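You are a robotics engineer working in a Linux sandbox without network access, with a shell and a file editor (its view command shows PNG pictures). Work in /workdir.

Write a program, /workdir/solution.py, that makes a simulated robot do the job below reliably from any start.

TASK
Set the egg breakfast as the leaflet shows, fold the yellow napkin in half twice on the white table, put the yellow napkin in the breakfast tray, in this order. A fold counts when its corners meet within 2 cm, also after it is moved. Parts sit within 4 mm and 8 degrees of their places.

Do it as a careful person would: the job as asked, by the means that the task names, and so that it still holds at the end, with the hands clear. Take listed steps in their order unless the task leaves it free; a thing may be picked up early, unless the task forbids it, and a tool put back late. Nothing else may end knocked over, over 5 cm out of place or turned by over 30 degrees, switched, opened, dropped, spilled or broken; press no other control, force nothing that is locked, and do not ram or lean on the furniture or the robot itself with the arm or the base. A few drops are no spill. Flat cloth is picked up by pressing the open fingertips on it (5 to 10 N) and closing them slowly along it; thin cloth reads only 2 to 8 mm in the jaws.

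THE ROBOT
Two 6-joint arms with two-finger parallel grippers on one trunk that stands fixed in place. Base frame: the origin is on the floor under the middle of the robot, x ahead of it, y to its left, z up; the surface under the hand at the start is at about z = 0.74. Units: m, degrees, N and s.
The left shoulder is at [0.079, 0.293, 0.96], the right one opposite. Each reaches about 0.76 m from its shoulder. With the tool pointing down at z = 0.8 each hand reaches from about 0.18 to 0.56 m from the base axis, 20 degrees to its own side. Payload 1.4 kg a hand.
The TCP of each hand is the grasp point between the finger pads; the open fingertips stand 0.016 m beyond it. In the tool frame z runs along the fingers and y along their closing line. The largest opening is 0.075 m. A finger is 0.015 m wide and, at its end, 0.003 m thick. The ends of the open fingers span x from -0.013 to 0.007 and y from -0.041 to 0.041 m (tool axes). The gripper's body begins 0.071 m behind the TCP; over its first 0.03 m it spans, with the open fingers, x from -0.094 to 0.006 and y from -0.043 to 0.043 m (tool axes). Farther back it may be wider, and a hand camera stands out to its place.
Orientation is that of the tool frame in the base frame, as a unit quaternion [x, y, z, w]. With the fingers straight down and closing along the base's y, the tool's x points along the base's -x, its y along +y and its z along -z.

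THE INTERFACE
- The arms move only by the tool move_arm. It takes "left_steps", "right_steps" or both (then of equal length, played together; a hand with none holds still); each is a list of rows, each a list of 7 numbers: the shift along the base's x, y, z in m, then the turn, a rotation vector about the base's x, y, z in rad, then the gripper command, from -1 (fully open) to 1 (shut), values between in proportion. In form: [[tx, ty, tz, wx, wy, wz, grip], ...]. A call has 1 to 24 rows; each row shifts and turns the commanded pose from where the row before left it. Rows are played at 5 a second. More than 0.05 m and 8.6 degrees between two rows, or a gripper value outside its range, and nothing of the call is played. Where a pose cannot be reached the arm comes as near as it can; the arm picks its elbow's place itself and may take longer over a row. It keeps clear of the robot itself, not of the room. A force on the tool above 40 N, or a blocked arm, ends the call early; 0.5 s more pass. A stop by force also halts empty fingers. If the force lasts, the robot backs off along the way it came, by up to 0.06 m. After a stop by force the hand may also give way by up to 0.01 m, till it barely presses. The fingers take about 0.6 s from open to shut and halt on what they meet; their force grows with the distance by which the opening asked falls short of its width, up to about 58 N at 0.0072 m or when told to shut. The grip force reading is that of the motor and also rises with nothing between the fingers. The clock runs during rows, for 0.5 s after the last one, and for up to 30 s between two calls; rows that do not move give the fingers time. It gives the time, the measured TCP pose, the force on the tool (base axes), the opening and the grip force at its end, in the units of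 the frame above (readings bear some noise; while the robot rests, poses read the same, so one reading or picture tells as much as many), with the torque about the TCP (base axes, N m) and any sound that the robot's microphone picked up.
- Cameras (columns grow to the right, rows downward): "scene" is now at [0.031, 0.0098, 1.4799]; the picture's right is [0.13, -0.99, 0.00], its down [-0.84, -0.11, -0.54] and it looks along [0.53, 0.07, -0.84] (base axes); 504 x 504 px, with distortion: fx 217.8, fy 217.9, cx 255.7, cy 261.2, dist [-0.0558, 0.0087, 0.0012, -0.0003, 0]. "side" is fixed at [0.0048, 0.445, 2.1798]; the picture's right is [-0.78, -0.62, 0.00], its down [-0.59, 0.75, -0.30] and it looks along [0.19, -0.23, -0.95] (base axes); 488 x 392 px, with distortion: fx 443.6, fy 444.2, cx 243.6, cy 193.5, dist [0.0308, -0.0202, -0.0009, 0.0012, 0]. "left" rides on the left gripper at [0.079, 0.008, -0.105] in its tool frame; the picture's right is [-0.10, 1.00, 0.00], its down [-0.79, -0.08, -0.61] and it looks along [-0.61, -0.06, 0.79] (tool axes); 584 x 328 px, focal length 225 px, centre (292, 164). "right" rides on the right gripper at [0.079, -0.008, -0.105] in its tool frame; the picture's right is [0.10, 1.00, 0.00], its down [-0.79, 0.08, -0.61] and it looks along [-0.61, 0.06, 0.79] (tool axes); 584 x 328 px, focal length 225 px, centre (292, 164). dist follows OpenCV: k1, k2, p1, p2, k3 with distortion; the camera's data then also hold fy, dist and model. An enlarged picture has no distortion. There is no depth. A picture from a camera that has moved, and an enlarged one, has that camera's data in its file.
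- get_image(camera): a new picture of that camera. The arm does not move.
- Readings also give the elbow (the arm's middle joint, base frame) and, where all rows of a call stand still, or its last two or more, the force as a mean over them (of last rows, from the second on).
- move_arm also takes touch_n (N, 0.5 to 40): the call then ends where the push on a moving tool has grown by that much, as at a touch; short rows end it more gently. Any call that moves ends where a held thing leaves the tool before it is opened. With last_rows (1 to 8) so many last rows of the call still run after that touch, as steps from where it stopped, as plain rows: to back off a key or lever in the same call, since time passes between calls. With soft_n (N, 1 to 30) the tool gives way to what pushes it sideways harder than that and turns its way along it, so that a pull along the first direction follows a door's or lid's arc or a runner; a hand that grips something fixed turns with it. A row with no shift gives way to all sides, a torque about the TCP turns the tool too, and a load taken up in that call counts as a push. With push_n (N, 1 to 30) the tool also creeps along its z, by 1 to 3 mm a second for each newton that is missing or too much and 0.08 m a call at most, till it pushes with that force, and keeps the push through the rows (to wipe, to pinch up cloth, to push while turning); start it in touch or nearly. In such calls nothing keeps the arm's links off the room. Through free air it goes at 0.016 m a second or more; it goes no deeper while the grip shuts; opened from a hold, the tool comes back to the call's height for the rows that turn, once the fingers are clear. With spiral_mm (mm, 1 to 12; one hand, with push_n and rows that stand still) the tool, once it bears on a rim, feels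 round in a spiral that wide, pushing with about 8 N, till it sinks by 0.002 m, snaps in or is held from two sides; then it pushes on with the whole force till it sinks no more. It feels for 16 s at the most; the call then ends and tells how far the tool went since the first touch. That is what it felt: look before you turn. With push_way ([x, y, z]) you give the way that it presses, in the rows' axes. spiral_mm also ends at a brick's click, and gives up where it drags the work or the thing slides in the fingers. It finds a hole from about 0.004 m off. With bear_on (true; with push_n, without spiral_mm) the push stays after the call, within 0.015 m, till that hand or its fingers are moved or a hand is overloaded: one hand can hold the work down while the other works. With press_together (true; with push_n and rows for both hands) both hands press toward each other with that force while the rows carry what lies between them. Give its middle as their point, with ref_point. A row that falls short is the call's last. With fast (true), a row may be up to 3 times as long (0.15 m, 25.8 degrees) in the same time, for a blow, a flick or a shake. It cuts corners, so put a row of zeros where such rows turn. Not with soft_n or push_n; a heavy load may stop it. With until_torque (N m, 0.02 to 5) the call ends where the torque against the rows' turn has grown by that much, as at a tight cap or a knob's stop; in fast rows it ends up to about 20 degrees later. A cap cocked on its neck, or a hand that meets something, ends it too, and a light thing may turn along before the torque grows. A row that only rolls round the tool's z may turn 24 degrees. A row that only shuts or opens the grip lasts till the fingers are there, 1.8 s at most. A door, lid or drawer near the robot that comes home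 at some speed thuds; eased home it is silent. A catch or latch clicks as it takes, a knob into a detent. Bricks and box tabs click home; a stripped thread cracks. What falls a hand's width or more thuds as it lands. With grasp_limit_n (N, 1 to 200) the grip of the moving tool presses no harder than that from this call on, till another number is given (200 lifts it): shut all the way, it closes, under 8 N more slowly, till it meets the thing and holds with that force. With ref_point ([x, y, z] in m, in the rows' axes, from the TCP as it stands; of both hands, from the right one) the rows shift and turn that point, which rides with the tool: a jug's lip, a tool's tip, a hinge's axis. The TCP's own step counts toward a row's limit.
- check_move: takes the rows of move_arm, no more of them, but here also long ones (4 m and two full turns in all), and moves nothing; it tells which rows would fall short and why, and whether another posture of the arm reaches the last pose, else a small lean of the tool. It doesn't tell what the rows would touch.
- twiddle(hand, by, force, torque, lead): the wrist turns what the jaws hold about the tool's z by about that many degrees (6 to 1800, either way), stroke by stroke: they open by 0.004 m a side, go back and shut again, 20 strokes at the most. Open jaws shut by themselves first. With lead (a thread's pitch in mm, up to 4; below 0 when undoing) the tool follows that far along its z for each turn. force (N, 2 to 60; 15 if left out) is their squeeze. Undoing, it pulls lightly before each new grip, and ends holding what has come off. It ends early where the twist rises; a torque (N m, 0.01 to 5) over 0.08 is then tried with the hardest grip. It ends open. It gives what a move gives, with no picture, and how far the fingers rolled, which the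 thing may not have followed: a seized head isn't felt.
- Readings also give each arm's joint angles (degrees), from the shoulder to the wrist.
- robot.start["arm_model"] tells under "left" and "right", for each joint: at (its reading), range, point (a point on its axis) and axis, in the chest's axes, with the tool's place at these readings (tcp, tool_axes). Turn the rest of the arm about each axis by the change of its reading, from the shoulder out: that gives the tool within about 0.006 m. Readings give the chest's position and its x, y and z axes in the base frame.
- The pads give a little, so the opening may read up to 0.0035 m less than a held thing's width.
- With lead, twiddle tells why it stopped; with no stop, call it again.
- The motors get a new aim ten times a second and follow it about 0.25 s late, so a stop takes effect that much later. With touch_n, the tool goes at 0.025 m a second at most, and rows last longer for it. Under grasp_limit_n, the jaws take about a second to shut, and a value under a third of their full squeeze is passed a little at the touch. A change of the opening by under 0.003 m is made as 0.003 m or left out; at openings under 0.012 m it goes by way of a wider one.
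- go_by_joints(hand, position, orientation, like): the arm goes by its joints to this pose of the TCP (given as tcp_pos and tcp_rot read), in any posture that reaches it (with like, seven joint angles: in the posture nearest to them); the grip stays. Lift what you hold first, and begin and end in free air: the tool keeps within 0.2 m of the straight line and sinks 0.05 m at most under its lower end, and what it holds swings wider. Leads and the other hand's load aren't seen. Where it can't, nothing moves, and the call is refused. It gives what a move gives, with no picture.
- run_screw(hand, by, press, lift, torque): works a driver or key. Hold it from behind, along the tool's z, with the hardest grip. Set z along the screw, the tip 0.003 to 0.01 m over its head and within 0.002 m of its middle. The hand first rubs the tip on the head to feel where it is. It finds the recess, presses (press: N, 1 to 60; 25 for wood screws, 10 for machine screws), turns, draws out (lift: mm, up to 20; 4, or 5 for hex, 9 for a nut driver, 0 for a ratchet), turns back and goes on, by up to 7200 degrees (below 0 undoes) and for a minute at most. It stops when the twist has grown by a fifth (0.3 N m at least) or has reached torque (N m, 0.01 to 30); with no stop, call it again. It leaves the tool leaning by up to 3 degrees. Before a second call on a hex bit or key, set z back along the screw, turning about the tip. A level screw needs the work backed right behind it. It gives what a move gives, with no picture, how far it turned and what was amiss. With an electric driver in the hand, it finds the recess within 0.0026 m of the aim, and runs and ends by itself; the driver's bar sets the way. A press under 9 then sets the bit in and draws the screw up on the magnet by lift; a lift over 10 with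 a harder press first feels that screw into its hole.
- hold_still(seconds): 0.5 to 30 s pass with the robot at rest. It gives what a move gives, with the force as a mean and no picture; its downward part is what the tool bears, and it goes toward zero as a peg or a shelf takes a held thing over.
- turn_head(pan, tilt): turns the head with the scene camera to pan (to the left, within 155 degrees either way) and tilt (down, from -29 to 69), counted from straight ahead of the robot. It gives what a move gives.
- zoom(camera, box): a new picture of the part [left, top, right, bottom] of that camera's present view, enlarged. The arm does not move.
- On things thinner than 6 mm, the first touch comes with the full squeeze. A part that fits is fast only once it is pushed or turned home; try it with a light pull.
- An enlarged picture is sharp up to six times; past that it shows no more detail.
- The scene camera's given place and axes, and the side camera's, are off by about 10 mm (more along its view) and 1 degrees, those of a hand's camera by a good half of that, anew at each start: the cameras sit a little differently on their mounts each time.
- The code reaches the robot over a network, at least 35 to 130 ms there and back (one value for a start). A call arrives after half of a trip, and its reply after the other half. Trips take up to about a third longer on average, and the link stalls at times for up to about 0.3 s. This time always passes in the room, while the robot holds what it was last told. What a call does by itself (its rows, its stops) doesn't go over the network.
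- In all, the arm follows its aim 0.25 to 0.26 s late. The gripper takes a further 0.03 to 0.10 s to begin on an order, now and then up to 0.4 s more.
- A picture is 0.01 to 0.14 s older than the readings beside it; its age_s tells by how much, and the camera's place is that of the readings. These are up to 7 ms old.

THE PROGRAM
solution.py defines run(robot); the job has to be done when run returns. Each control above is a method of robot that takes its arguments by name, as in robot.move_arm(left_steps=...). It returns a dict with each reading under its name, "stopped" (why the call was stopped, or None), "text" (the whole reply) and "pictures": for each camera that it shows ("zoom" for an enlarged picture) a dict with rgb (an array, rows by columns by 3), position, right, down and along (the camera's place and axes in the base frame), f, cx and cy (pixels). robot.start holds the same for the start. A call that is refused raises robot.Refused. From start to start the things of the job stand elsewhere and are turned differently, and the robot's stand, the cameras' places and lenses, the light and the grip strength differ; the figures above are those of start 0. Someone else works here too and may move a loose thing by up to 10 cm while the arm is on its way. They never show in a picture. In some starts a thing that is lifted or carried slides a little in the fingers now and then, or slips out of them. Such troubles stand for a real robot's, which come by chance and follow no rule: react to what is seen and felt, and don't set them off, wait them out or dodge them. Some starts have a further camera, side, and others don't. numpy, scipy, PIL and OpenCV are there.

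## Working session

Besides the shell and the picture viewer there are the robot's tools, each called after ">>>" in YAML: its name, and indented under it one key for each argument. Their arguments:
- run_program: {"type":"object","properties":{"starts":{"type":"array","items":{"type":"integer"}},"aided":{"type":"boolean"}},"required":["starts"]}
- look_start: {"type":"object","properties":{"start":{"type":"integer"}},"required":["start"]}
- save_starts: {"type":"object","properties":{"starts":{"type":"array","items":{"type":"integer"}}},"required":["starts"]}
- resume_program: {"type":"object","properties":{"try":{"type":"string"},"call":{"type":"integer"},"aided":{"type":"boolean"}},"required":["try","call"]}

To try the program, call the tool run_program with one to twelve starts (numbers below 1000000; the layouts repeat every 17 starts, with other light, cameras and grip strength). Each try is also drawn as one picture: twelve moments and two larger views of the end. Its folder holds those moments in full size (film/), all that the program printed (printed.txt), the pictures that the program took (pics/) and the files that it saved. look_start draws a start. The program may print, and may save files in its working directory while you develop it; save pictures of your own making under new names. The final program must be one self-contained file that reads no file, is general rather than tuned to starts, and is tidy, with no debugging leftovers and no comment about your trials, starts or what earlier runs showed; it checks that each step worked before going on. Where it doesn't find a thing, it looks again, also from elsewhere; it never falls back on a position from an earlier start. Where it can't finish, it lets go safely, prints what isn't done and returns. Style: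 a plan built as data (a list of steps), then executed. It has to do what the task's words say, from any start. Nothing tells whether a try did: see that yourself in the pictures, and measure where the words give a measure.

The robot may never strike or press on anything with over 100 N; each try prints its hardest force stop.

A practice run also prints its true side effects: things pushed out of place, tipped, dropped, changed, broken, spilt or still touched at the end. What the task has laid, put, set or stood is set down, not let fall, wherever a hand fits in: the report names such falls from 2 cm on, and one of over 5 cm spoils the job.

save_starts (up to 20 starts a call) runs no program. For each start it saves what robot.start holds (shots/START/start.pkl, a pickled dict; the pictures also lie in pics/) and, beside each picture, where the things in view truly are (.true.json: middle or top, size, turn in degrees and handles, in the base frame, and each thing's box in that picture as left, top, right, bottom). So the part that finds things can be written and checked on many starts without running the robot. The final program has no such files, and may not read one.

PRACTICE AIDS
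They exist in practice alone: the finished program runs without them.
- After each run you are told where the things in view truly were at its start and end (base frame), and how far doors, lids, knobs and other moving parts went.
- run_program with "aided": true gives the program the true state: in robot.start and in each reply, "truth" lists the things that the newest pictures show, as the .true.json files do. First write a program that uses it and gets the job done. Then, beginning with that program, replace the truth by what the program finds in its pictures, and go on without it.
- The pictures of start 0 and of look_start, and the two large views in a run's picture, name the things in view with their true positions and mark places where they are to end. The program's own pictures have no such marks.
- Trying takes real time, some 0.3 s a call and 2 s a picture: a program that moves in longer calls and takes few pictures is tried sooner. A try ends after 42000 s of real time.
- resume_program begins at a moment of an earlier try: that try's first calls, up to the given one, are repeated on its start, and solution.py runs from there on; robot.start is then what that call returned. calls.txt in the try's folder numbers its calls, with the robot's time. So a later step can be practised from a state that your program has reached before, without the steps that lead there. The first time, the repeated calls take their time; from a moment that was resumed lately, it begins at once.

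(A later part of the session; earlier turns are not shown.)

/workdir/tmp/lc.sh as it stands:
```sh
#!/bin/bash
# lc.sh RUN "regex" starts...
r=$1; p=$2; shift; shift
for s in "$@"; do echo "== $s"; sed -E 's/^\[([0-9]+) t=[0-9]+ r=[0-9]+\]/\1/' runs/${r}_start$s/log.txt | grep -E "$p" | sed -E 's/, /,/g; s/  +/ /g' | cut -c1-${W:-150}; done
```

>>> run_program:
  starts: [304,305,306,307,308,309,310,311,312,313,314,315]
  aided: true

```text
start 304: the program ran to its end; ended at 500 s after 320 calls; force stops 0; side effects: none; picture: runs/039_start304/film.png
truly, at the start (base frame, m): breakfast tray middle [0.404, -0.137, 0.751], turned -93.0 degrees; egg cup middle [0.366, -0.323, 0.765], turned -89.0 degrees; brown boiled egg middle [0.453, -0.458, 0.768], turned -81.0 degrees; egg cup middle [0.364, -0.451, 0.761], turned -74.0 degrees; white boiled egg middle [0.441, -0.322, 0.776], turned -89.0 degrees; salt shaker middle [0.516, -0.32, 0.772], turned -89.0 degrees; pepper shaker middle [0.517, -0.388, 0.772], turned -89.0 degrees; wooden egg spoon middle [0.286, -0.358, 0.756], turned -89.0 degrees; yellow napkin middle [0.408, 0.222, 0.742], its own corners [[0.581, 0.04, 0.74], [0.593, 0.393, 0.74], [0.234, 0.402, 0.74], [0.221, 0.053, 0.74]], 100% lying open; white table top [0.546, -0.29, 0.74], turned 90.0 degrees; breakfast tray top [0.347, -0.134, 0.746], turned -93.0 degrees; egg cup tray middle [0.391, -0.356, 0.748], turned -89.0 degrees
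truly, at the end (base frame, m): breakfast tray middle [0.404, -0.137, 0.751], turned -93.0 degrees; egg cup middle [0.366, -0.323, 0.765], turned -89.0 degrees; brown boiled egg middle [0.453, -0.458, 0.768], turned -81.0 degrees; egg cup middle [0.364, -0.451, 0.761], turned -74.0 degrees; white boiled egg middle [0.441, -0.322, 0.776], turned -89.0 degrees; salt shaker middle [0.516, -0.32, 0.772], turned -89.0 degrees; pepper shaker middle [0.517, -0.388, 0.772], turned -89.0 degrees; wooden egg spoon middle [0.286, -0.358, 0.756], turned -89.0 degrees; yellow napkin middle [0.339, -0.125, 0.752], its own corners [[0.27, -0.054, 0.746], [0.269, -0.047, 0.746], [0.264, -0.057, 0.75], [0.261, -0.057, 0.747]], 24% lying open; white table top [0.546, -0.29, 0.74], turned 90.0 degrees; breakfast tray top [0.347, -0.134, 0.746], turned -93.0 degrees; egg cup tray middle [0.391, -0.356, 0.748], turned -89.0 degrees
truly, parts that move: door lever turns from 0 (shut) to 40 (open) degrees: -0 at the start, -0 to -0 on the way, -0 at the end

start 305: the program ran to its end; ended at 572 s after 368 calls; force stops 0; side effects: none; picture: runs/039_start305/film.png
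truly, at the start (base frame, m): breakfast tray middle [0.495, -0.242, 0.751], turned -92.0 degrees; egg cup middle [0.439, -0.506, 0.765], turned 89.0 degrees; brown boiled egg middle [0.508, -0.494, 0.776], turned -90.0 degrees; egg cup middle [0.478, -0.614, 0.761], turned 131.0 degrees; white boiled egg middle [0.508, -0.426, 0.776], turned -90.0 degrees; salt shaker middle [0.583, -0.426, 0.772], turned -90.0 degrees; pepper shaker middle [0.583, -0.494, 0.772], turned -90.0 degrees; wooden egg spoon middle [0.353, -0.461, 0.756], turned -90.0 degrees; yellow napkin middle [0.473, 0.112, 0.742], its own corners [[0.623, -0.089, 0.74], [0.678, 0.26, 0.74], [0.321, 0.312, 0.74], [0.267, -0.033, 0.74]], 100% lying open; white table top [0.596, -0.39, 0.74], turned 90.0 degrees; breakfast tray top [0.437, -0.24, 0.746], turned -92.0 degrees; egg cup tray middle [0.458, -0.46, 0.748], turned -90.0 degrees
truly, at the end (base frame, m): breakfast tray middle [0.495, -0.242, 0.751], turned -92.0 degrees; egg cup middle [0.439, -0.506, 0.765], turned 89.0 degrees; brown boiled egg middle [0.508, -0.494, 0.776], turned -90.0 degrees; egg cup middle [0.478, -0.614, 0.761], turned 131.0 degrees; white boiled egg middle [0.508, -0.426, 0.776], turned -90.0 degrees; salt shaker middle [0.583, -0.426, 0.772], turned -90.0 degrees; pepper shaker middle [0.583, -0.494, 0.772], turned -90.0 degrees; wooden egg spoon middle [0.353, -0.461, 0.756], turned -90.0 degrees; yellow napkin middle [0.444, -0.238, 0.753], its own corners [[0.373, -0.165, 0.746], [0.374, -0.161, 0.746], [0.364, -0.171, 0.747], [0.37, -0.168, 0.747]], 24% lying open; white table top [0.596, -0.39, 0.74], turned 90.0 degrees; breakfast tray top [0.437, -0.24, 0.746], turned -92.0 degrees; egg cup tray middle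 [0.458, -0.46, 0.748], turned -90.0 degrees

start 306: the program ran to its end; ended at 575 s after 367 calls; force stops 0; side effects: none; picture: runs/039_start306/film.png
truly, at the start (base frame, m): breakfast tray middle [0.46, -0.02, 0.751], turned -96.0 degrees; egg cup middle [0.412, -0.222, 0.765], turned -91.0 degrees; brown boiled egg middle [0.511, -0.377, 0.768], turned -163.0 degrees; egg cup middle [0.43, -0.41, 0.761], turned 118.0 degrees; white boiled egg middle [0.487, -0.223, 0.776], turned -91.0 degrees; salt shaker middle [0.562, -0.225, 0.772], turned -91.0 degrees; pepper shaker middle [0.561, -0.292, 0.772], turned -91.0 degrees; wooden egg spoon middle [0.331, -0.255, 0.756], turned -91.0 degrees; yellow napkin middle [0.44, 0.292, 0.742], its own corners [[0.619, 0.116, 0.74], [0.619, 0.469, 0.74], [0.259, 0.466, 0.74], [0.259, 0.116, 0.74]], 100% lying open; white table top [0.596, -0.19, 0.74], turned 90.0 degrees; breakfast tray top [0.403, -0.014, 0.746], turned -96.0 degrees; egg cup tray middle [0.436, -0.257, 0.748], turned -91.0 degrees
truly, at the end (base frame, m): breakfast tray middle [0.459, -0.026, 0.751], turned -96.0 degrees; egg cup middle [0.412, -0.222, 0.765], turned -91.0 degrees; brown boiled egg middle [0.511, -0.377, 0.768], turned -163.0 degrees; egg cup middle [0.43, -0.41, 0.761], turned 118.0 degrees; white boiled egg middle [0.487, -0.223, 0.776], turned -91.0 degrees; salt shaker middle [0.562, -0.225, 0.772], turned -91.0 degrees; pepper shaker middle [0.561, -0.292, 0.772], turned -91.0 degrees; wooden egg spoon middle [0.331, -0.255, 0.756], turned -91.0 degrees; yellow napkin middle [0.391, -0.009, 0.753], its own corners [[0.329, 0.068, 0.746], [0.332, 0.074, 0.751], [0.33, 0.076, 0.746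], [0.329, 0.062, 0.747]], 23% lying open; white table top [0.596, -0.19, 0.74], turned 90.0 degrees; breakfast tray top [0.402, -0.02, 0.746], turned -96.0 degrees

start 307: the program ran to its end; ended at 470 s after 302 calls; force stops 0; side effects: none; picture: runs/039_start307/film.png
truly, at the start (base frame, m): breakfast tray middle [0.444, -0.028, 0.751], turned -95.0 degrees; egg cup middle [0.431, -0.229, 0.765], turned -87.0 degrees; brown boiled egg middle [0.509, -0.293, 0.776], turned -87.0 degrees; egg cup middle [0.434, -0.297, 0.765], turned -87.0 degrees; white boiled egg middle [0.424, -0.413, 0.768], turned 34.0 degrees; salt shaker middle [0.58, -0.22, 0.772], turned -87.0 degrees; pepper shaker middle [0.584, -0.288, 0.772], turned -87.0 degrees; wooden egg spoon middle [0.353, -0.268, 0.756], turned -87.0 degrees; yellow napkin middle [0.444, 0.319, 0.742], its own corners [[0.623, 0.143, 0.74], [0.624, 0.496, 0.74], [0.264, 0.493, 0.74], [0.263, 0.144, 0.74]], 100% lying open; white table top [0.596, -0.19, 0.74], turned 90.0 degrees; breakfast tray top [0.387, -0.024, 0.746], turned -95.0 degrees; egg cup tray middle [0.457, -0.261, 0.748], turned -87.0 degrees
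truly, at the end (base frame, m): breakfast tray middle [0.444, -0.028, 0.751], turned -95.0 degrees; egg cup middle [0.431, -0.229, 0.765], turned -87.0 degrees; brown boiled egg middle [0.509, -0.293, 0.776], turned -87.0 degrees; egg cup middle [0.434, -0.297, 0.765], turned -87.0 degrees; white boiled egg middle [0.424, -0.413, 0.768], turned 34.0 degrees; salt shaker middle [0.58, -0.22, 0.772], turned -87.0 degrees; pepper shaker middle [0.584, -0.288, 0.772], turned -87.0 degrees; wooden egg spoon middle [0.353, -0.268, 0.756], turned -87.0 degrees; yellow napkin middle [0.38, -0.005, 0.752], its own corners [[0.317, 0.062, 0.746], [0.32, 0.074, 0.746], [0.318, 0.062, 0.747], [0.323, 0.06, 0.747]], 22% lying open; white table top [0.596, -0.19, 0.74], turned 90.0 degrees; breakfast tray top [0.387, -0.024, 0.746], turned -95.0 degrees

start 308: the program ran to its end; ended at 633 s after 409 calls; force stops 0; side effects: none; picture: runs/039_start308/film.png
truly, at the start (base frame, m): breakfast tray middle [0.522, -0.155, 0.751], turned -84.0 degrees; egg cup middle [0.528, -0.554, 0.761], turned 168.0 degrees; brown boiled egg middle [0.538, -0.445, 0.776], turned -94.0 degrees; egg cup middle [0.465, -0.41, 0.765], turned 130.0 degrees; white boiled egg middle [0.542, -0.377, 0.776], turned -94.0 degrees; salt shaker middle [0.617, -0.382, 0.772], turned -94.0 degrees; pepper shaker middle [0.613, -0.45, 0.772], turned -94.0 degrees; wooden egg spoon middle [0.385, -0.401, 0.756], turned -94.0 degrees; yellow napkin middle [0.515, 0.129, 0.742], its own corners [[0.693, -0.049, 0.74], [0.696, 0.305, 0.74], [0.336, 0.304, 0.74], [0.333, -0.045, 0.74]], 100% lying open; white table top [0.646, -0.34, 0.74], turned 90.0 degrees; breakfast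 tray top [0.465, -0.162, 0.746], turned -84.0 degrees; egg cup tray middle [0.49, -0.407, 0.748], turned -94.0 degrees
truly, at the end (base frame, m): breakfast tray middle [0.524, -0.163, 0.751], turned -82.0 degrees; egg cup middle [0.528, -0.554, 0.761], turned 168.0 degrees; brown boiled egg middle [0.538, -0.445, 0.776], turned -94.0 degrees; egg cup middle [0.465, -0.41, 0.765], turned 130.0 degrees; white boiled egg middle [0.542, -0.377, 0.776], turned -94.0 degrees; salt shaker middle [0.617, -0.382, 0.772], turned -94.0 degrees; pepper shaker middle [0.613, -0.45, 0.772], turned -94.0 degrees; wooden egg spoon middle [0.385, -0.401, 0.756], turned -94.0 degrees; yellow napkin middle [0.469, -0.175, 0.755], its own corners [[0.389, -0.111, 0.746], [0.397, -0.115, 0.751], [0.388, -0.118, 0.752], [0.392, -0.111, 0.747]], 23% lying open; white table top [0.646, -0.34, 0.74], turned 90.0 degrees; breakfast tray top [0.467, -0.17, 0.746], turned -82.0 degrees

start 309: the program ran to its end; ended at 527 s after 330 calls; force stops 0; side effects: none; picture: runs/039_start309/film.png
truly, at the start (base frame, m): breakfast tray middle [0.502, -0.083, 0.751], turned -82.0 degrees; egg cup middle [0.483, -0.276, 0.765], turned -90.0 degrees; brown boiled egg middle [0.47, -0.344, 0.772], turned -161.0 degrees; egg cup middle [0.489, -0.45, 0.761], turned -88.0 degrees; white boiled egg middle [0.558, -0.276, 0.776], turned -90.0 degrees; salt shaker middle [0.633, -0.276, 0.772], turned -90.0 degrees; pepper shaker middle [0.633, -0.344, 0.772], turned -90.0 degrees; wooden egg spoon middle [0.403, -0.311, 0.756], turned -90.0 degrees; yellow napkin middle [0.484, 0.279, 0.742], its own corners [[0.669, 0.109, 0.74], [0.657, 0.463, 0.74], [0.298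, 0.447, 0.74], [0.309, 0.098, 0.74]], 100% lying open; white table top [0.646, -0.24, 0.74], turned 90.0 degrees; breakfast tray top [0.445, -0.091, 0.746], turned -82.0 degrees; egg cup tray middle [0.508, -0.31, 0.748], turned -90.0 degrees
truly, at the end (base frame, m): breakfast tray middle [0.502, -0.083, 0.751], turned -82.0 degrees; egg cup middle [0.483, -0.276, 0.765], turned -90.0 degrees; brown boiled egg middle [0.47, -0.344, 0.772], turned -161.0 degrees; egg cup middle [0.489, -0.45, 0.761], turned -88.0 degrees; white boiled egg middle [0.558, -0.276, 0.776], turned -90.0 degrees; salt shaker middle [0.633, -0.276, 0.772], turned -90.0 degrees; pepper shaker middle [0.633, -0.344, 0.772], turned -90.0 degrees; wooden egg spoon middle [0.403, -0.311, 0.756], turned -90.0 degrees; yellow napkin middle [0.454, -0.095, 0.754], its own corners [[0.377, -0.042, 0.746], [0.385, -0.016, 0.746], [0.38, -0.028, 0.747], [0.365, -0.05, 0.747]], 23% lying open; white table top [0.646, -0.24, 0.74], turned 90.0 degrees; breakfast tray top [0.445, -0.091, 0.746], turned -82.0 degrees

start 310: the program ran to its end; ended at 307 s after 199 calls; force stops 0; side effects: none; picture: runs/039_start310/film.png
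truly, at the start (base frame, m): breakfast tray middle [0.393, -0.063, 0.751], turned -92.0 degrees; egg cup middle [0.384, -0.296, 0.765], turned 29.0 degrees; brown boiled egg middle [0.45, -0.438, 0.768], turned 110.0 degrees; egg cup middle [0.37, -0.423, 0.761], turned -35.0 degrees; white boiled egg middle [0.461, -0.27, 0.776], turned -89.0 degrees; salt shaker middle [0.536, -0.268, 0.772], turned -89.0 degrees; pepper shaker middle [0.537, -0.336, 0.772], turned -89.0 degrees; wooden egg spoon middle [0.306, -0.308, 0.756], turned -89.0 degrees; yellow napkin middle [0.409, 0.259, 0.742], its own corners [[0.607, 0.104, 0.74], [0.567, 0.456, 0.74], [0.21, 0.412, 0.74], [0.249, 0.064, 0.74]], 100% lying open; white table top [0.546, -0.24, 0.74], turned 90.0 degrees; breakfast tray top [0.336, -0.061, 0.746], turned -92.0 degrees; egg cup tray middle [0.411, -0.305, 0.748], turned -89.0 degrees
truly, at the end (base frame, m): breakfast tray middle [0.392, -0.068, 0.751], turned -91.0 degrees; egg cup middle [0.384, -0.296, 0.765], turned 29.0 degrees; brown boiled egg middle [0.45, -0.438, 0.768], turned 110.0 degrees; egg cup middle [0.37, -0.423, 0.761], turned -35.0 degrees; white boiled egg middle [0.461, -0.27, 0.776], turned -89.0 degrees; salt shaker middle [0.536, -0.268, 0.772], turned -89.0 degrees; pepper shaker middle [0.537, -0.336, 0.772], turned -89.0 degrees; wooden egg spoon middle [0.306, -0.308, 0.756], turned -89.0 degrees; yellow napkin middle [0.502, 0.233, 0.747], its own corners [[0.399, 0.093, 0.74], [0.429, 0.366, 0.74], [0.443, 0.308, 0.741], [0.405, 0.095, 0.745]], 43% lying open; white table top [0.546, -0.24, 0.74], turned 90.0 degrees; breakfast tray top [0.335, -0.067, 0.746], turned -91.0 degrees
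truly, parts that move: door lever turns from 0 (shut) to 40 (open) degrees: -0 at the start, -0 to -0 on the way, -0 at the end
ended: the fold has not come out square

start 311: the program ran to its end; ended at 550 s after 362 calls; force stops 0; side effects: none; picture: runs/039_start311/film.png
truly, at the start (base frame, m): breakfast tray middle [0.479, -0.115, 0.751], turned -90.0 degrees; egg cup middle [0.425, -0.315, 0.765], turned -91.0 degrees; brown boiled egg middle [0.51, -0.504, 0.768], turned 26.0 degrees; egg cup middle [0.423, -0.383, 0.765], turned -91.0 degrees; white boiled egg middle [0.5, -0.317, 0.776], turned -91.0 degrees; salt shaker middle [0.575, -0.319, 0.772], turned -91.0 degrees; pepper shaker middle [0.573, -0.387, 0.772], turned -91.0 degrees; wooden egg spoon middle [0.344, -0.348, 0.756], turned -91.0 degrees; yellow napkin middle [0.443, 0.202, 0.742], its own corners [[0.612, 0.016, 0.74], [0.632, 0.369, 0.74], [0.273, 0.386, 0.74], [0.252, 0.038, 0.74]], 100% lying open; white table top [0.596, -0.29, 0.74], turned 90.0 degrees; breakfast tray top [0.421, -0.115, 0.746], turned -90.0 degrees; egg cup tray middle [0.449, -0.35, 0.748], turned -91.0 degrees
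truly, at the end (base frame, m): breakfast tray middle [0.479, -0.115, 0.751], turned -90.0 degrees; egg cup middle [0.425, -0.315, 0.765], turned -91.0 degrees; brown boiled egg middle [0.51, -0.504, 0.768], turned 26.0 degrees; egg cup middle [0.423, -0.383, 0.765], turned -91.0 degrees; white boiled egg middle [0.5, -0.317, 0.776], turned -91.0 degrees; salt shaker middle [0.575, -0.319, 0.772], turned -91.0 degrees; pepper shaker middle [0.573, -0.387, 0.772], turned -91.0 degrees; wooden egg spoon middle [0.344, -0.348, 0.756], turned -91.0 degrees; yellow napkin middle [0.419, -0.104, 0.753], its own corners [[0.352, -0.035, 0.746], [0.357, -0.027, 0.746], [0.351, -0.042, 0.749], [0.351, -0.036, 0.748]], 24% lying open; white table top [0.596, -0.29, 0.74], turned 90.0 degrees; breakfast tray top [0.421, -0.115, 0.746], turned -90.0 degrees

start 312: the program ran to its end; ended at 527 s after 305 calls; force stops 0; side effects: none; picture: runs/039_start312/film.png
truly, at the start (base frame, m): breakfast tray middle [0.467, -0.162, 0.751], turned -89.0 degrees; egg cup middle [0.482, -0.537, 0.761], turned -26.0 degrees; brown boiled egg middle [0.508, -0.444, 0.776], turned -90.0 degrees; egg cup middle [0.407, -0.39, 0.765], turned 98.0 degrees; white boiled egg middle [0.407, -0.529, 0.768], turned 108.0 degrees; salt shaker middle [0.583, -0.376, 0.772], turned -90.0 degrees; pepper shaker middle [0.583, -0.444, 0.772], turned -90.0 degrees; wooden egg spoon middle [0.353, -0.41, 0.756], turned -90.0 degrees; yellow napkin middle [0.442, 0.173, 0.742], its own corners [[0.633, 0.011, 0.74], [0.608, 0.363, 0.74], [0.25, 0.334, 0.74], [0.274, -0.014, 0.74]], 100% lying open; white table top [0.596, -0.34, 0.74], turned 90.0 degrees; breakfast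 tray top [0.409, -0.162, 0.746], turned -89.0 degrees; egg cup tray middle [0.458, -0.41, 0.748], turned -90.0 degrees
truly, at the end (base frame, m): breakfast tray middle [0.467, -0.162, 0.751], turned -89.0 degrees; egg cup middle [0.482, -0.537, 0.761], turned -26.0 degrees; brown boiled egg middle [0.508, -0.444, 0.776], turned -90.0 degrees; egg cup middle [0.407, -0.39, 0.765], turned 98.0 degrees; white boiled egg middle [0.407, -0.529, 0.768], turned 108.0 degrees; salt shaker middle [0.583, -0.376, 0.772], turned -90.0 degrees; pepper shaker middle [0.583, -0.444, 0.772], turned -90.0 degrees; wooden egg spoon middle [0.353, -0.41, 0.756], turned -90.0 degrees; yellow napkin middle [0.418, -0.159, 0.754], its own corners [[0.35, -0.08, 0.746], [0.359, -0.088, 0.748], [0.356, -0.086, 0.747], [0.352, -0.083, 0.747]], 23% lying open; white table top [0.596, -0.34, 0.74], turned 90.0 degrees; breakfast tray top [0.41, -0.163, 0.746], turned -89.0 degrees; egg cup tray middle [0.458, -0.41, 0.748], turned -90.0 degrees

start 313: the program ran to its end; ended at 505 s after 320 calls; force stops 0; side effects: none; picture: runs/039_start313/film.png
truly, at the start (base frame, m): breakfast tray middle [0.455, -0.119, 0.751], turned -85.0 degrees; egg cup middle [0.497, -0.467, 0.761], turned 11.0 degrees; brown boiled egg middle [0.508, -0.394, 0.776], turned -90.0 degrees; egg cup middle [0.425, -0.366, 0.765], turned 97.0 degrees; white boiled egg middle [0.508, -0.326, 0.776], turned -90.0 degrees; salt shaker middle [0.583, -0.326, 0.772], turned -90.0 degrees; pepper shaker middle [0.583, -0.394, 0.772], turned -90.0 degrees; wooden egg spoon middle [0.353, -0.361, 0.756], turned -90.0 degrees; yellow napkin middle [0.462, 0.224, 0.742], its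 own corners [[0.63, 0.038, 0.74], [0.651, 0.391, 0.74], [0.292, 0.408, 0.74], [0.271, 0.06, 0.74]], 100% lying open; white table top [0.596, -0.29, 0.74], turned 90.0 degrees; breakfast tray top [0.398, -0.124, 0.746], turned -85.0 degrees; egg cup tray middle [0.458, -0.36, 0.748], turned -90.0 degrees
truly, at the end (base frame, m): breakfast tray middle [0.457, -0.12, 0.751], turned -84.0 degrees; egg cup middle [0.497, -0.467, 0.761], turned 11.0 degrees; brown boiled egg middle [0.508, -0.394, 0.776], turned -90.0 degrees; egg cup middle [0.425, -0.366, 0.765], turned 97.0 degrees; white boiled egg middle [0.508, -0.326, 0.776], turned -90.0 degrees; salt shaker middle [0.583, -0.326, 0.772], turned -90.0 degrees; pepper shaker middle [0.583, -0.394, 0.772], turned -90.0 degrees; wooden egg spoon middle [0.353, -0.361, 0.756], turned -90.0 degrees; yellow napkin middle [0.405, -0.12, 0.753], its own corners [[0.32, -0.052, 0.746], [0.325, -0.055, 0.748], [0.322, -0.057, 0.747], [0.315, -0.058, 0.746]], 24% lying open; white table top [0.596, -0.29, 0.74], turned 90.0 degrees; breakfast tray top [0.4, -0.126, 0.746], turned -84.0 degrees

start 314: the program ran to its end; ended at 387 s after 248 calls; force stops 0; side effects: none; picture: runs/039_start314/film.png
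truly, at the start (base frame, m): breakfast tray middle [0.491, -0.028, 0.751], turned -94.0 degrees; egg cup middle [0.415, -0.246, 0.765], turned -81.0 degrees; brown boiled egg middle [0.512, -0.378, 0.763], turned 29.0 degrees; egg cup middle [0.426, -0.313, 0.765], turned -81.0 degrees; white boiled egg middle [0.49, -0.235, 0.776], turned -81.0 degrees; salt shaker middle [0.564, -0.223, 0.772], turned -81.0 degrees; pepper shaker middle [0.574, -0.291, 0.772], turned -81.0 degrees; wooden egg spoon middle [0.342, -0.292, 0.756], turned -81.0 degrees; yellow napkin middle [0.48, 0.325, 0.742], its own corners [[0.667, 0.157, 0.74], [0.652, 0.51, 0.74], [0.292, 0.491, 0.74], [0.307, 0.142, 0.74]], 100% lying open; white table top [0.596, -0.19, 0.74], turned 90.0 degrees; breakfast tray top [0.434, -0.025, 0.746], turned -94.0 degrees; egg cup tray middle [0.445, -0.276, 0.748], turned -81.0 degrees
truly, at the end (base frame, m): breakfast tray middle [0.493, -0.021, 0.751], turned -95.0 degrees; egg cup middle [0.415, -0.246, 0.765], turned -81.0 degrees; brown boiled egg middle [0.512, -0.378, 0.763], turned 29.0 degrees; egg cup middle [0.426, -0.313, 0.765], turned -81.0 degrees; white boiled egg middle [0.49, -0.235, 0.776], turned -81.0 degrees; salt shaker middle [0.564, -0.223, 0.772], turned -81.0 degrees; pepper shaker middle [0.574, -0.291, 0.772], turned -81.0 degrees; wooden egg spoon middle [0.342, -0.292, 0.756], turned -81.0 degrees; yellow napkin middle [0.476, 0.19, 0.747], its own corners [[0.436, 0.105, 0.74], [0.413, 0.107, 0.749], [0.417, 0.106, 0.748], [0.441, 0.104, 0.741]], 23% lying open; white table top [0.596, -0.19, 0.74], turned 90.0 degrees; breakfast tray top [0.435, -0.016, 0.746], turned -95.0 degrees; egg cup tray middle [0.445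, -0.276, 0.748], turned -81.0 degrees; leaflet middle [0.807, -0.002, 0.873], turned -88.0 degrees
ended: the left arm cannot reach there

start 315: the program ran to its end; ended at 473 s after 310 calls; force stops 0; side effects: none; picture: runs/039_start315/film.png
truly, at the start (base frame, m): breakfast tray middle [0.526, -0.123, 0.751], turned -92.0 degrees; egg cup middle [0.513, -0.317, 0.765], turned -172.0 degrees; brown boiled egg middle [0.451, -0.481, 0.768], turned -64.0 degrees; egg cup middle [0.496, -0.393, 0.765], turned -89.0 degrees; white boiled egg middle [0.549, -0.484, 0.768], turned -4.0 degrees; salt shaker middle [0.645, -0.323, 0.772], turned -89.0 degrees; pepper shaker middle [0.646, -0.391, 0.772], turned -89.0 degrees; wooden egg spoon middle [0.416, -0.36, 0.756], turned -89.0 degrees; yellow napkin middle [0.529, 0.217, 0.742], its own corners [[0.695, 0.029, 0.74], [0.72, 0.382, 0.74], [0.361, 0.403, 0.74], [0.336, 0.055, 0.74]], 100% lying open; white table top [0.646, -0.29, 0.74], turned 90.0 degrees; breakfast tray top [0.469, -0.121, 0.746], turned -92.0 degrees; egg cup tray middle [0.521, -0.359, 0.748], turned -89.0 degrees
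truly, at the end (base frame, m): breakfast tray middle [0.527, -0.123, 0.751], turned -92.0 degrees; egg cup middle [0.513, -0.317, 0.765], turned -172.0 degrees; brown boiled egg middle [0.451, -0.481, 0.768], turned -64.0 degrees; egg cup middle [0.496, -0.393, 0.765], turned -89.0 degrees; white boiled egg middle [0.549, -0.484, 0.768], turned -4.0 degrees; salt shaker middle [0.645, -0.323, 0.772], turned -89.0 degrees; pepper shaker middle [0.646, -0.391, 0.772], turned -89.0 degrees; wooden egg spoon middle [0.416, -0.36, 0.756], turned -89.0 degrees; yellow napkin middle [0.481, -0.114, 0.751], its own corners [[0.399, -0.046, 0.746], [0.413, -0.027, 0.747], [0.408, -0.043, 0.746], [0.391, -0.065, 0.747]], 26% lying open; white table top [0.646, -0.29, 0.74], turned 90.0 degrees; breakfast tray top [0.469, -0.121, 0.746], turned -92.0 degrees
```

```bash
cd /workdir && W=170 tmp/lc.sh 039 "SQUARE|sq |FOLD|TRAY|ENDED" 304 305 306 307 308 309 2>&1 | cut -c1-170
```

```text
== 304
139 SQUARE pinned 14 K12 u [13,20] v [0,4] z [0,3] max 8
144 sq down K12 u [13,20] v [0,4] z [0,3] max 8
146 sq in gap 28.2 K12 u [11,17] v [1,3] z [0,1] max 6
148 sq out 0 K12 u [10,18] v [1,2] z [0,3] max 9
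154 sq down K12 u [10,18] v [1,2] z [0,1] max 8
156 sq in gap 27.9 K12 u [10,18] v [-2,0] z [0,5] max 10
158 sq out 1 K12 u [10,18] v [-1,0] z [0,1] max 8
158 SQUARED K12 u [10,18] v [-1,0] z [0,1] max 8
166 FOLD 1 [[392,45,0],[402,399,0],[410,398,1],[396,48,4]] 3-0:[4,3,4] 2-1:[8,-1,1] 
220 SQUARE free 18 K0321 u [2,4,2,3] v [2,7,7,-2] z [0,1,1,2] max 9
227 sq in finger [4,12] K0321 u [10,10,11,13] v [3,7,9,0] z [0,1,1,1] max 9
230 sq out 0 K0321 u [11,11,12,14] v [2,6,7,-4] z [0,1,1,1] max 10
238 sq in finger [17,-9] K0321 u [11,11,12,14] v [2,6,7,-4] z [0,1,1,1] max 10
241 sq out 1 K0321 u [11,11,12,14] v [2,6,7,-4] z [0,1,1,1] max 10
241 SQUARED K0321 u [11,11,12,14] v [2,6,7,-4] z [0,1,1,1] max 10
244 FOLD 2 [[392,98,0],[387,101,1],[397,99,1],[396,98,1]] [[-5,3,1],[5,1,1],[4,0,1]] max 10 
296 SQUARE pinned 14 K0321 u [-7,-6,-2,1] v [3,8,7,-5] z [0,0,5,3] max 16
302 sq down K0321 u [-6,-6,-2,1] v [3,8,7,-5] z [0,0,5,3] max 16
304 sq in gap 28.8 K0321 u [-5,-13,-9,-5] v [5,10,9,-3] z [0,0,4,2] max 16
306 sq out 0 K0321 u [-5,-14,-10,-6] v [6,12,10,-2] z [0,0,4,2] max 16
313 sq down K0321 u [-5,-14,-10,-6] v [6,12,10,-2] z [0,1,1,1] max 16
315 sq in gap 27.0 K0321 u [-5,-13,-9,-3] v [0,2,1,-1] z [0,1,3,0] max 10
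317 sq out 1 K0321 u [-4,-13,-10,-5] v [-1,2,2,-8] z [0,1,4,0] max 13
317 SQUARED K0321 u [-4,-13,-10,-5] v [-1,2,2,-8] z [0,1,4,0] max 13
== 305
138 SQUARE pinned 14 K12 u [5,10] v [-2,-2] z [0,2] max 5
144 sq down K12 u [5,10] v [-2,-2] z [0,2] max 5
146 sq in gap 27.8 K12 u [1,5] v [-2,-2] z [0,2] max 4
148 sq out 0 K12 u [0,4] v [-2,-2] z [0,1] max 4
153 sq down K12 u [0,4] v [-2,-2] z [0,1] max 4
155 sq in gap 27.8 K12 u [0,4] v [-2,-2] z [0,1] max 4
157 sq out 1 K12 u [0,4] v [-2,-2] z [0,1] max 4
157 SQUARED K12 u [0,4] v [-2,-2] z [0,1] max 4
198 FOLD 1 [[399,-67,0],[394,287,0],[399,286,1],[407,-62,2]] 3-0:[8,5,2] 2-1:[5,-1,1] 
254 SQUARE free 18 K0321 u [4,6,4,8] v [-2,8,12,5] z [0,1,2,1] max 14
263 sq in finger [1,6] K0321 u [4,6,4,8] v [-2,8,12,5] z [0,1,2,1] max 14
266 sq out 0 K0321 u [4,6,4,8] v [-2,8,12,5] z [0,1,2,1] max 14
275 sq in finger [16,-4] K0321 u [4,6,4,8] v [1,8,12,5] z [0,1,2,1] max 11
278 sq out 1 K0321 u [4,6,4,8] v [-1,8,12,5] z [0,1,2,1] max 13
278 SQUARED K0321 u [4,6,4,8] v [-1,8,12,5] z [0,1,2,1] max 13
280 FOLD 2 [[392,-12,0],[398,-8,1],[405,-12,2],[401,-10,1]] [[6,4,1],[13,0,2],[9,2,1]] max 13 
343 SQUARE pinned 14 K0321 u [4,4,5,14] v [-5,5,9,-1] z [0,1,2,8] max 15
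350 sq down K0321 u [4,4,5,13] v [-5,5,9,-1] z [0,1,2,3] max 14
352 sq in gap 26.5 K0321 u [9,5,-3,6] v [-3,7,10,-1] z [0,1,3,3] max 18
354 sq out 0 K0321 u [4,3,-3,5] v [-3,7,11,-1] z [0,1,1,1] max 16
361 sq down K0321 u [4,2,-3,5] v [-3,7,12,0] z [0,1,1,1] max 17
363 sq in gap 26.5 K0321 u [6,3,-3,7] v [1,3,5,2] z [0,2,2,1] max 10
365 sq out 1 K0321 u [5,2,-4,6] v [0,3,6,-4] z [0,1,1,0] max 14
365 SQUARED K0321 u [5,2,-4,6] v [0,3,6,-4] z [0,1,1,0] max 14
== 306
192 SQUARE free 10 K03 u [3,10] v [-1,7] z [0,5] max 12
199 sq in finger [-1,12] K03 u [6,10] v [0,7] z [0,5] max 10
202 sq out 0 K03 u [5,10] v [-1,7] z [0,5] max 11
211 sq in finger [10,-12] K03 u [5,10] v [-1,6] z [0,5] max 10
214 sq out 1 K03 u [5,10] v [-1,6] z [0,5] max 10
214 SQUARED K03 u [5,10] v [-1,6] z [0,5] max 10
217 FOLD 1 [[395,147,0],[452,496,0],[448,497,1],[403,151,5]] 3-0:[8,4,5] 2-1:[-4,1,1] 
271 SQUARE free 18 K0321 u [11,10,4,10] v [1,15,-1,0] z [0,1,1,1] max 16
278 sq in finger [8,10] K0321 u [16,16,16,20] v [2,16,1,1] z [0,0,0,12] max 19
281 sq out 0 K0321 u [16,16,13,19] v [1,13,-2,-1] z [0,1,0,4] max 15
288 sq in finger [19,-12] K0321 u [16,16,13,19] v [1,13,-2,-1] z [0,1,0,4] max 15
291 sq out 1 K0321 u [16,16,13,19] v [1,13,-2,-1] z [0,1,0,4] max 15
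291 SQUARED K0321 u [16,16,13,19] v [1,13,-2,-1] z [0,1,0,4] max 15
294 FOLD 2 [[396,195,0],[395,198,4],[393,193,0],[408,193,1]] [[-1,3,4],[-3,-2,0],[12,-2,1]] max 15 
343 SQUARE pinned 14 K0321 u [-5,-9,-5,1] v [-6,9,-8,-3] z [0,1,4,3] max 17
349 sq down K0321 u [-5,-9,-5,1] v [-6,9,-7,-3] z [0,1,4,3] max 16
351 sq in gap 26.1 K0321 u [-3,0,-5,-3] v [-6,10,-6,-2] z [0,1,1,2] max 16
353 sq out 0 K0321 u [-4,-4,-5,-2] v [-6,8,-7,-3] z [0,1,1,1] max 15
360 sq down K0321 u [-4,-4,-5,-3] v [-6,8,-7,-3] z [0,1,4,6] max 15
362 sq in gap 26.1 K0321 u [-3,-2,-4,0] v [1,2,1,2] z [0,1,7,27] max 27
364 sq out 1 K0321 u [-3,-2,-3,-1] v [-5,1,-13,-11] z [0,1,0,5] max 14
364 SQUARED K0321 u [-3,-2,-3,-1] v [-5,1,-13,-11] z [0,1,0,5] max 14
== 307
118 SQUARE free 10 K03 u [2,8] v [0,5] z [0,1] max 7
127 sq in finger [-4,12] K03 u [3,8] v [0,5] z [0,1] max 6
130 sq out 0 K03 u [2,7] v [0,5] z [0,1] max 6
139 sq in finger [11,-1] K03 u [2,7] v [1,6] z [0,1] max 6
142 sq out 1 K03 u [2,7] v [0,6] z [0,1] max 7
142 SQUARED K03 u [2,7] v [0,6] z [0,1] max 7
145 FOLD 1 [[413,139,0],[396,497,0],[398,486,1],[418,144,1]] 3-0:[5,5,1] 2-1:[2,-11,1] 
196 SQUARE free 18 K0321 u [4,2,8,4] v [0,9,6,6] z [0,1,1,1] max 9
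205 sq in finger [5,10] K0321 u [11,12,13,11] v [0,9,6,6] z [0,1,2,1] max 9
208 sq out 0 K0321 u [9,11,11,7] v [0,8,7,3] z [0,1,1,1] max 8
216 sq in finger [14,-7] K0321 u [9,11,11,7] v [0,8,7,3] z [0,1,1,1] max 8
219 sq out 1 K0321 u [9,11,11,7] v [0,8,7,3] z [0,1,1,1] max 8
219 SQUARED K0321 u [9,11,11,7] v [0,8,7,3] z [0,1,1,1] max 8
222 FOLD 2 [[414,191,0],[417,189,1],[421,193,1],[422,193,1]] [[3,-2,1],[7,2,1],[8,2,1]] max 8 
279 SQUARE pinned 14 K0321 u [4,7,11,12] v [-5,1,-1,-11] z [0,1,1,0] max 13
284 sq down K0321 u [5,7,11,12] v [-5,1,-1,-11] z [0,1,1,0] max 13
286 sq in gap 28.8 K0321 u [2,7,4,5] v [-4,3,0,-10] z [0,1,1,1] max 13
288 sq out 0 K0321 u [0,5,3,3] v [-4,2,-1,-11] z [0,1,1,0] max 13
295 sq down K0321 u [0,5,3,3] v [-5,2,-1,-11] z [0,1,1,1] max 13
297 sq in gap 26.6 K0321 u [2,8,2,3] v [-3,-1,-2,-2] z [0,1,1,2] max 6
299 sq out 1 K0321 u [2,8,3,4] v [-5,-3,-5,-17] z [0,1,1,0] max 14
299 SQUARED K0321 u [2,8,3,4] v [-5,-3,-5,-17] z [0,1,1,0] max 14
== 308
168 SQUARE free 18 K12 u [20,25] v [1,-6] z [0,0] max 9
175 sq in finger [13,3] K12 u [20,25] v [1,-6] z [0,0] max 9
178 sq out 0 K12 u [20,25] v [1,-6] z [0,0] max 9
185 SQUARED K12 u [20,25] v [1,-6] z [0,0] max 9
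224 FOLD 1 [[384,7,0],[405,354,0],[410,359,0],[383,15,1]] 3-0:[-1,8,1] 2-1:[5,5,0] 
280 SQUARE free 10 K0321 u [6,14,3,14] v [-4,-5,11,7] z [0,1,3,3] max 20
288 sq in finger [-1,6] K0321 u [6,14,6,15] v [-4,-5,12,7] z [0,1,0,4] max 19
291 sq out 0 K0321 u [7,15,6,17] v [-5,-6,10,6] z [0,1,3,3] max 19
300 sq in finger [11,-10] K0321 u [8,15,6,17] v [-5,-6,10,6] z [0,1,3,3] max 19
303 sq out 1 K0321 u [7,15,6,17] v [-5,-6,10,6] z [0,1,3,3] max 19
303 SQUARED K0321 u [7,15,6,17] v [-5,-6,10,6] z [0,1,3,3] max 19
305 FOLD 2 [[381,40,0],[392,49,3],[396,38,3],[380,48,1]] [[11,9,3],[15,-2,3],[-1,8,1]] max 19 
384 SQUARE free 18 K0321 u [6,10,-1,13] v [-2,2,10,9] z [0,1,3,3] max 15
391 sq in finger [7,2] K0321 u [12,12,10,17] v [-3,1,10,8] z [0,1,2,4] max 13
394 sq out 0 K0321 u [9,12,7,16] v [-3,1,9,8] z [0,1,6,5] max 14
403 sq in finger [16,6] K0321 u [8,12,6,16] v [8,11,11,9] z [0,1,5,4] max 10
406 sq out 1 K0321 u [8,10,6,15] v [5,6,12,10] z [0,1,6,5] max 10
406 SQUARED K0321 u [8,10,6,15] v [5,6,12,10] z [0,1,6,5] max 10
== 309
116 SQUARE free 10 K12 u [1,5] v [-1,0] z [0,1] max 4
125 sq in finger [-11,11] K12 u [1,5] v [-1,0] z [0,1] max 4
128 sq out 0 K12 u [1,5] v [-1,0] z [0,1] max 4
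135 sq in finger [9,-4] K12 u [1,5] v [-1,0] z [0,1] max 4
138 sq out 1 K12 u [1,5] v [-1,0] z [0,1] max 4
138 SQUARED K12 u [1,5] v [-1,0] z [0,1] max 4
175 FOLD 1 [[430,86,0],[407,437,0],[410,436,1],[438,87,2]] 3-0:[8,1,2] 2-1:[3,-1,1] 
227 SQUARE pinned 14 K0321 u [-2,-3,6,11] v [17,26,9,-2] z [0,1,0,0] max 32
234 sq down K0321 u [-2,-3,6,11] v [17,26,9,-2] z [0,1,1,0] max 32
236 sq in gap 27.2 K0321 u [2,-10,7,4] v [18,29,11,-1] z [0,1,1,1] max 34
238 sq out 0 K0321 u [0,-10,6,5] v [18,29,10,-1] z [0,1,1,0] max 34
245 sq down K0321 u [0,-10,6,4] v [18,29,11,-1] z [0,1,1,1] max 34
247 sq in gap 27.2 K0321 u [2,-10,6,9] v [9,19,1,1] z [0,0,3,3] max 26
249 sq out 1 K0321 u [2,-10,6,10] v [9,19,0,-10] z [0,1,1,0] max 35
249 SQUARED K0321 u [2,-10,6,10] v [9,19,0,-10] z [0,1,1,0] max 35
252 FOLD 2 [[418,143,0],[398,150,0],[408,147,1],[428,132,1]] [[-20,7,0],[-10,4,1],[10,-11,1]] max 35 
314 SQUARE free 10 K0321 u [19,4,23,30] v [-1,4,-15,-26] z [0,1,2,1] max 39
324 sq in finger [14,0] K0321 u [18,4,22,29] v [15,20,3,-11] z [0,1,0,0] max 40
327 sq out 1 K0321 u [16,3,21,27] v [14,21,1,-10] z [0,1,1,0] max 39
327 SQUARED K0321 u [16,3,21,27] v [14,21,1,-10] z [0,1,1,0] max 39
```

```bash
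cd /workdir && W=170 tmp/lc.sh 039 "SQUARE|sq |FOLD|TRAY|ENDED" 310 311 312 313 314 315 2>&1 | cut -c1-170
```

```text
== 310
171 SQUARE free 10 K12 u [5,11] v [-1,4] z [0,1] max 8
180 sq in finger [-6,11] K12 u [5,11] v [-1,4] z [0,1] max 8
183 sq out 0 K12 u [5,11] v [-1,4] z [0,1] max 8
190 SQUARED K12 u [5,11] v [-1,4] z [0,1] max 8
198 FOLD 1 [[399,93,0],[429,366,0],[443,308,1],[405,95,5]] 3-0:[6,2,5] 2-1:[14,-58,1] 
199 ENDED the fold has not come out square
== 311
177 SQUARE free 10 K03 u [5,5] v [9,14] z [0,2] max 5
185 sq in finger [6,19] K03 u [11,12] v [10,15] z [0,1] max 5
188 sq out 0 K03 u [9,6] v [10,12] z [0,2] max 4
197 sq in finger [11,-4] K03 u [9,6] v [10,12] z [0,2] max 4
200 sq out 1 K03 u [9,6] v [10,12] z [0,2] max 4
200 SQUARED K03 u [9,6] v [10,12] z [0,2] max 4
202 FOLD 1 [[415,43,0],[401,390,0],[405,386,2],[417,40,2]] 3-0:[2,-3,2] 2-1:[4,-4,2] 
255 SQUARE free 18 K0321 u [6,2,9,10] v [1,4,8,-1] z [0,0,3,2] max 10
263 sq in finger [7,10] K0321 u [13,12,17,18] v [2,6,10,-2] z [0,0,9,11] max 14
266 sq out 0 K0321 u [13,8,16,19] v [1,2,7,-4] z [0,0,3,2] max 12
275 sq in finger [16,-11] K0321 u [13,8,16,19] v [1,2,7,-4] z [0,0,3,2] max 12
278 sq out 1 K0321 u [13,8,16,19] v [1,2,7,-4] z [0,0,3,2] max 12
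278 SQUARED K0321 u [13,8,16,19] v [1,2,7,-4] z [0,0,3,2] max 12
280 FOLD 2 [[409,100,0],[404,105,2],[415,103,3],[411,95,0]] [[-5,5,2],[6,3,3],[2,-5,0]] max 12 
341 SQUARE pinned 14 K0321 u [7,1,10,14] v [1,-1,6,-10] z [0,3,3,1] max 17
346 sq down K0321 u [7,1,10,14] v [1,-1,6,-10] z [0,3,3,1] max 17
348 sq in gap 27.6 K0321 u [9,8,7,10] v [3,0,7,-9] z [0,1,2,1] max 16
350 sq out 0 K0321 u [8,5,6,9] v [3,0,8,-9] z [0,1,3,2] max 17
355 sq down K0321 u [8,5,6,10] v [3,0,8,-9] z [0,0,1,1] max 17
357 sq in gap 27.8 K0321 u [9,6,7,13] v [-2,-5,1,-6] z [0,1,2,0] max 9
359 sq out 1 K0321 u [6,5,5,11] v [-6,-5,1,-14] z [0,2,3,0] max 16
359 SQUARED K0321 u [6,5,5,11] v [-6,-5,1,-14] z [0,2,3,0] max 16
== 312
124 SQUARE free 18 K03 u [0,18] v [-5,-9] z [0,1] max 18
133 sq in finger [14,2] K03 u [14,19] v [-7,-11] z [0,0] max 7
136 sq out 0 K03 u [10,18] v [-5,-9] z [0,0] max 9
145 sq in finger [21,-12] K03 u [10,17] v [-5,-8] z [0,0] max 8
148 sq out 1 K03 u [10,17] v [-5,-9] z [0,0] max 8
148 SQUARED K03 u [10,17] v [-5,-9] z [0,0] max 8
150 FOLD 1 [[392,-15,0],[413,335,0],[417,337,3],[388,-8,0]] 3-0:[-4,7,0] 2-1:[4,2,3] 
205 SQUARE pinned 14 K0321 u [6,13,2,7] v [-1,-5,8,1] z [0,1,0,2] max 16
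212 sq down K0321 u [6,13,2,7] v [-1,-5,8,1] z [0,1,0,1] max 16
214 sq in gap 26.5 K0321 u [3,5,6,3] v [0,-4,9,2] z [0,1,2,4] max 13
216 sq out 0 K0321 u [1,5,5,3] v [2,-4,8,1] z [0,1,2,6] max 12
221 sq down K0321 u [1,5,6,3] v [1,-4,7,0] z [0,1,1,2] max 11
223 sq in gap 28.1 K0321 u [2,7,8,9] v [-2,0,-1,2] z [0,1,1,2] max 9
225 sq out 1 K0321 u [5,9,10,10] v [-5,-4,-3,-3] z [0,1,1,2] max 6
225 SQUARED K0321 u [5,9,10,10] v [-5,-4,-3,-3] z [0,1,1,2] max 6
227 FOLD 2 [[387,38,0],[389,43,2],[389,43,1],[388,42,1]] [[2,5,2],[2,5,1],[1,4,1]] max 6 
278 SQUARE free 10 K0321 u [12,14,17,21] v [-10,-8,-4,-2] z [0,1,1,2] max 12
287 sq in finger [15,-1] K0321 u [17,18,24,25] v [-8,-7,-3,-3] z [0,1,3,11] max 14
290 sq out 0 K0321 u [15,16,20,24] v [-10,-8,-4,-2] z [0,1,1,2] max 12
299 sq in finger [26,-10] K0321 u [15,17,20,24] v [-9,-6,-4,-2] z [0,1,1,2] max 12
302 sq out 1 K0321 u [14,16,20,23] v [-9,-6,-3,-1] z [0,1,1,2] max 12
302 SQUARED K0321 u [14,16,20,23] v [-9,-6,-3,-1] z [0,1,1,2] max 12
== 313
144 SQUARE pinned 14 K03 u [6,6] v [1,11] z [0,1] max 10
149 sq down K03 u [6,6] v [1,11] z [0,1] max 10
151 sq in gap 28.2 K03 u [3,3] v [1,11] z [0,1] max 10
153 sq out 0 K03 u [6,5] v [-2,8] z [0,0] max 10
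160 sq down K03 u [6,5] v [-2,8] z [0,0] max 10
162 sq in gap 28.5 K03 u [5,5] v [-3,7] z [0,0] max 10
164 sq out 1 K03 u [5,5] v [-3,7] z [0,0] max 10
164 SQUARED K03 u [5,5] v [-3,7] z [0,0] max 10
166 FOLD 1 [[402,34,0],[427,383,0],[430,380,2],[412,33,0]] 3-0:[10,-1,0] 2-1:[3,-3,2] 
217 SQUARE free 10 K0321 u [4,4,10,9] v [-3,6,3,2] z [0,0,1,1] max 9
226 sq in finger [-3,8] K0321 u [5,5,10,9] v [-3,6,3,2] z [0,0,1,1] max 9
229 sq out 0 K0321 u [4,4,10,9] v [-3,6,3,2] z [0,1,1,1] max 9
237 sq in finger [8,-12] K0321 u [4,4,10,9] v [-3,6,3,2] z [0,1,1,1] max 9
240 sq out 1 K0321 u [4,4,10,9] v [-3,6,3,2] z [0,1,1,1] max 9
240 SQUARED K0321 u [4,4,10,9] v [-3,6,3,2] z [0,1,1,1] max 9
243 FOLD 2 [[405,89,0],[410,94,1],[411,95,1],[414,89,1]] [[5,5,1],[6,6,1],[9,0,1]] max 9 
293 SQUARE free 18 K0321 u [-1,-2,6,8] v [-15,-7,-8,-9] z [0,1,1,1] max 11
302 sq in finger [8,-7] K0321 u [12,12,15,18] v [-16,-8,-8,-8] z [0,1,9,15] max 18
305 sq out 0 K0321 u [3,1,9,12] v [-16,-8,-7,-9] z [0,0,3,4] max 12
314 sq in finger [12,-7] K0321 u [5,0,6,9] v [-5,0,-1,-2] z [0,0,1,2] max 10
317 sq out 1 K0321 u [3,-2,5,8] v [-6,0,-1,-3] z [0,0,1,2] max 11
317 SQUARED K0321 u [3,-2,5,8] v [-6,0,-1,-3] z [0,0,1,2] max 11
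== 314
138 SQUARE pinned 14 K03 u [2,0] v [-3,-1] z [0,3] max 4
143 sq down K03 u [2,0] v [-3,-1] z [0,3] max 4
145 sq in gap 27.7 K03 u [-3,-3] v [-1,1] z [0,3] max 4
147 sq out 0 K03 u [-1,-2] v [-3,-2] z [0,0] max 1
152 sq down K03 u [-1,-2] v [-3,-2] z [0,0] max 1
154 sq in gap 28.1 K03 u [-1,-2] v [-8,-7] z [0,0] max 1
156 sq out 1 K03 u [0,-1] v [-9,-8] z [0,0] max 1
156 SQUARED K03 u [0,-1] v [-9,-8] z [0,0] max 1
159 FOLD 1 [[388,124,0],[447,451,0],[447,459,4],[389,123,0]] 3-0:[1,-1,0] 2-1:[0,8,4] 
224 SQUARE free 10 K0321 u [3,4,2,3] v [-1,2,-23,-24] z [0,1,8,8] max 27
233 sq in finger [-1,-9] K0321 u [12,12,10,9] v [0,5,-20,-23] z [0,1,8,9] max 29
236 sq out 0 K0321 u [12,12,10,10] v [0,5,-20,-23] z [0,1,8,9] max 29
245 sq in finger [11,-18] K0321 u [12,12,10,10] v [0,5,-19,-23] z [0,1,8,9] max 29
248 sq out 1 K0321 u [12,12,10,10] v [0,5,-19,-23] z [0,1,8,9] max 29
248 SQUARED K0321 u [12,12,10,10] v [0,5,-19,-23] z [0,1,8,9] max 29
248 ENDED the left arm cannot reach there
== 315
129 SQUARE free 10 K12 u [1,6] v [-1,4] z [0,2] max 7
136 sq in finger [-8,7] K12 u [1,6] v [-1,4] z [0,2] max 7
139 sq out 0 K12 u [1,6] v [-1,4] z [0,2] max 7
148 sq in finger [12,3] K12 u [1,6] v [3,8] z [0,2] max 7
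151 sq out 1 K12 u [1,5] v [1,6] z [0,9] max 11
151 SQUARED K12 u [1,5] v [1,6] z [0,9] max 11
169 FOLD 1 [[393,24,0],[401,376,0],[405,372,9],[404,24,4]] 3-0:[11,0,4] 2-1:[4,-4,9] 
222 SQUARE pinned 14 K0321 u [0,-2,10,12] v [1,18,-1,-14] z [0,1,0,0] max 35
229 sq down K0321 u [0,-2,10,13] v [1,18,0,-15] z [0,1,0,6] max 37
231 sq in gap 28.6 K0321 u [9,1,15,16] v [1,16,-2,-15] z [0,0,0,1] max 34
233 sq out 0 K0321 u [9,1,16,17] v [0,16,-4,-17] z [0,1,0,0] max 37
238 sq down K0321 u [9,1,16,17] v [0,16,-4,-20] z [0,1,0,3] max 39
240 sq in gap 26.4 K0321 u [10,2,18,24] v [-7,9,-12,-12] z [0,0,2,1] max 30
242 sq out 1 K0321 u [10,2,18,20] v [-7,9,-11,-22] z [0,1,0,0] max 36
242 SQUARED K0321 u [10,2,18,20] v [-7,9,-11,-22] z [0,1,0,0] max 36
244 FOLD 2 [[387,93,0],[372,103,0],[383,101,0],[403,85,1]] [[-15,10,0],[-4,8,0],[16,-8,1]] max 36 
296 SQUARE free 10 K0321 u [-4,-10,5,7] v [2,22,-1,-17] z [0,1,0,0] max 42
304 sq in finger [11,-12] K0321 u [-3,-10,8,13] v [2,21,-1,-16] z [0,1,1,2] max 44
307 sq out 0 K0321 u [-3,-10,6,10] v [2,22,-1,-17] z [0,1,0,1] max 44
307 SQUARED K0321 u [-3,-10,6,10] v [2,22,-1,-17] z [0,1,0,1] max 44
```

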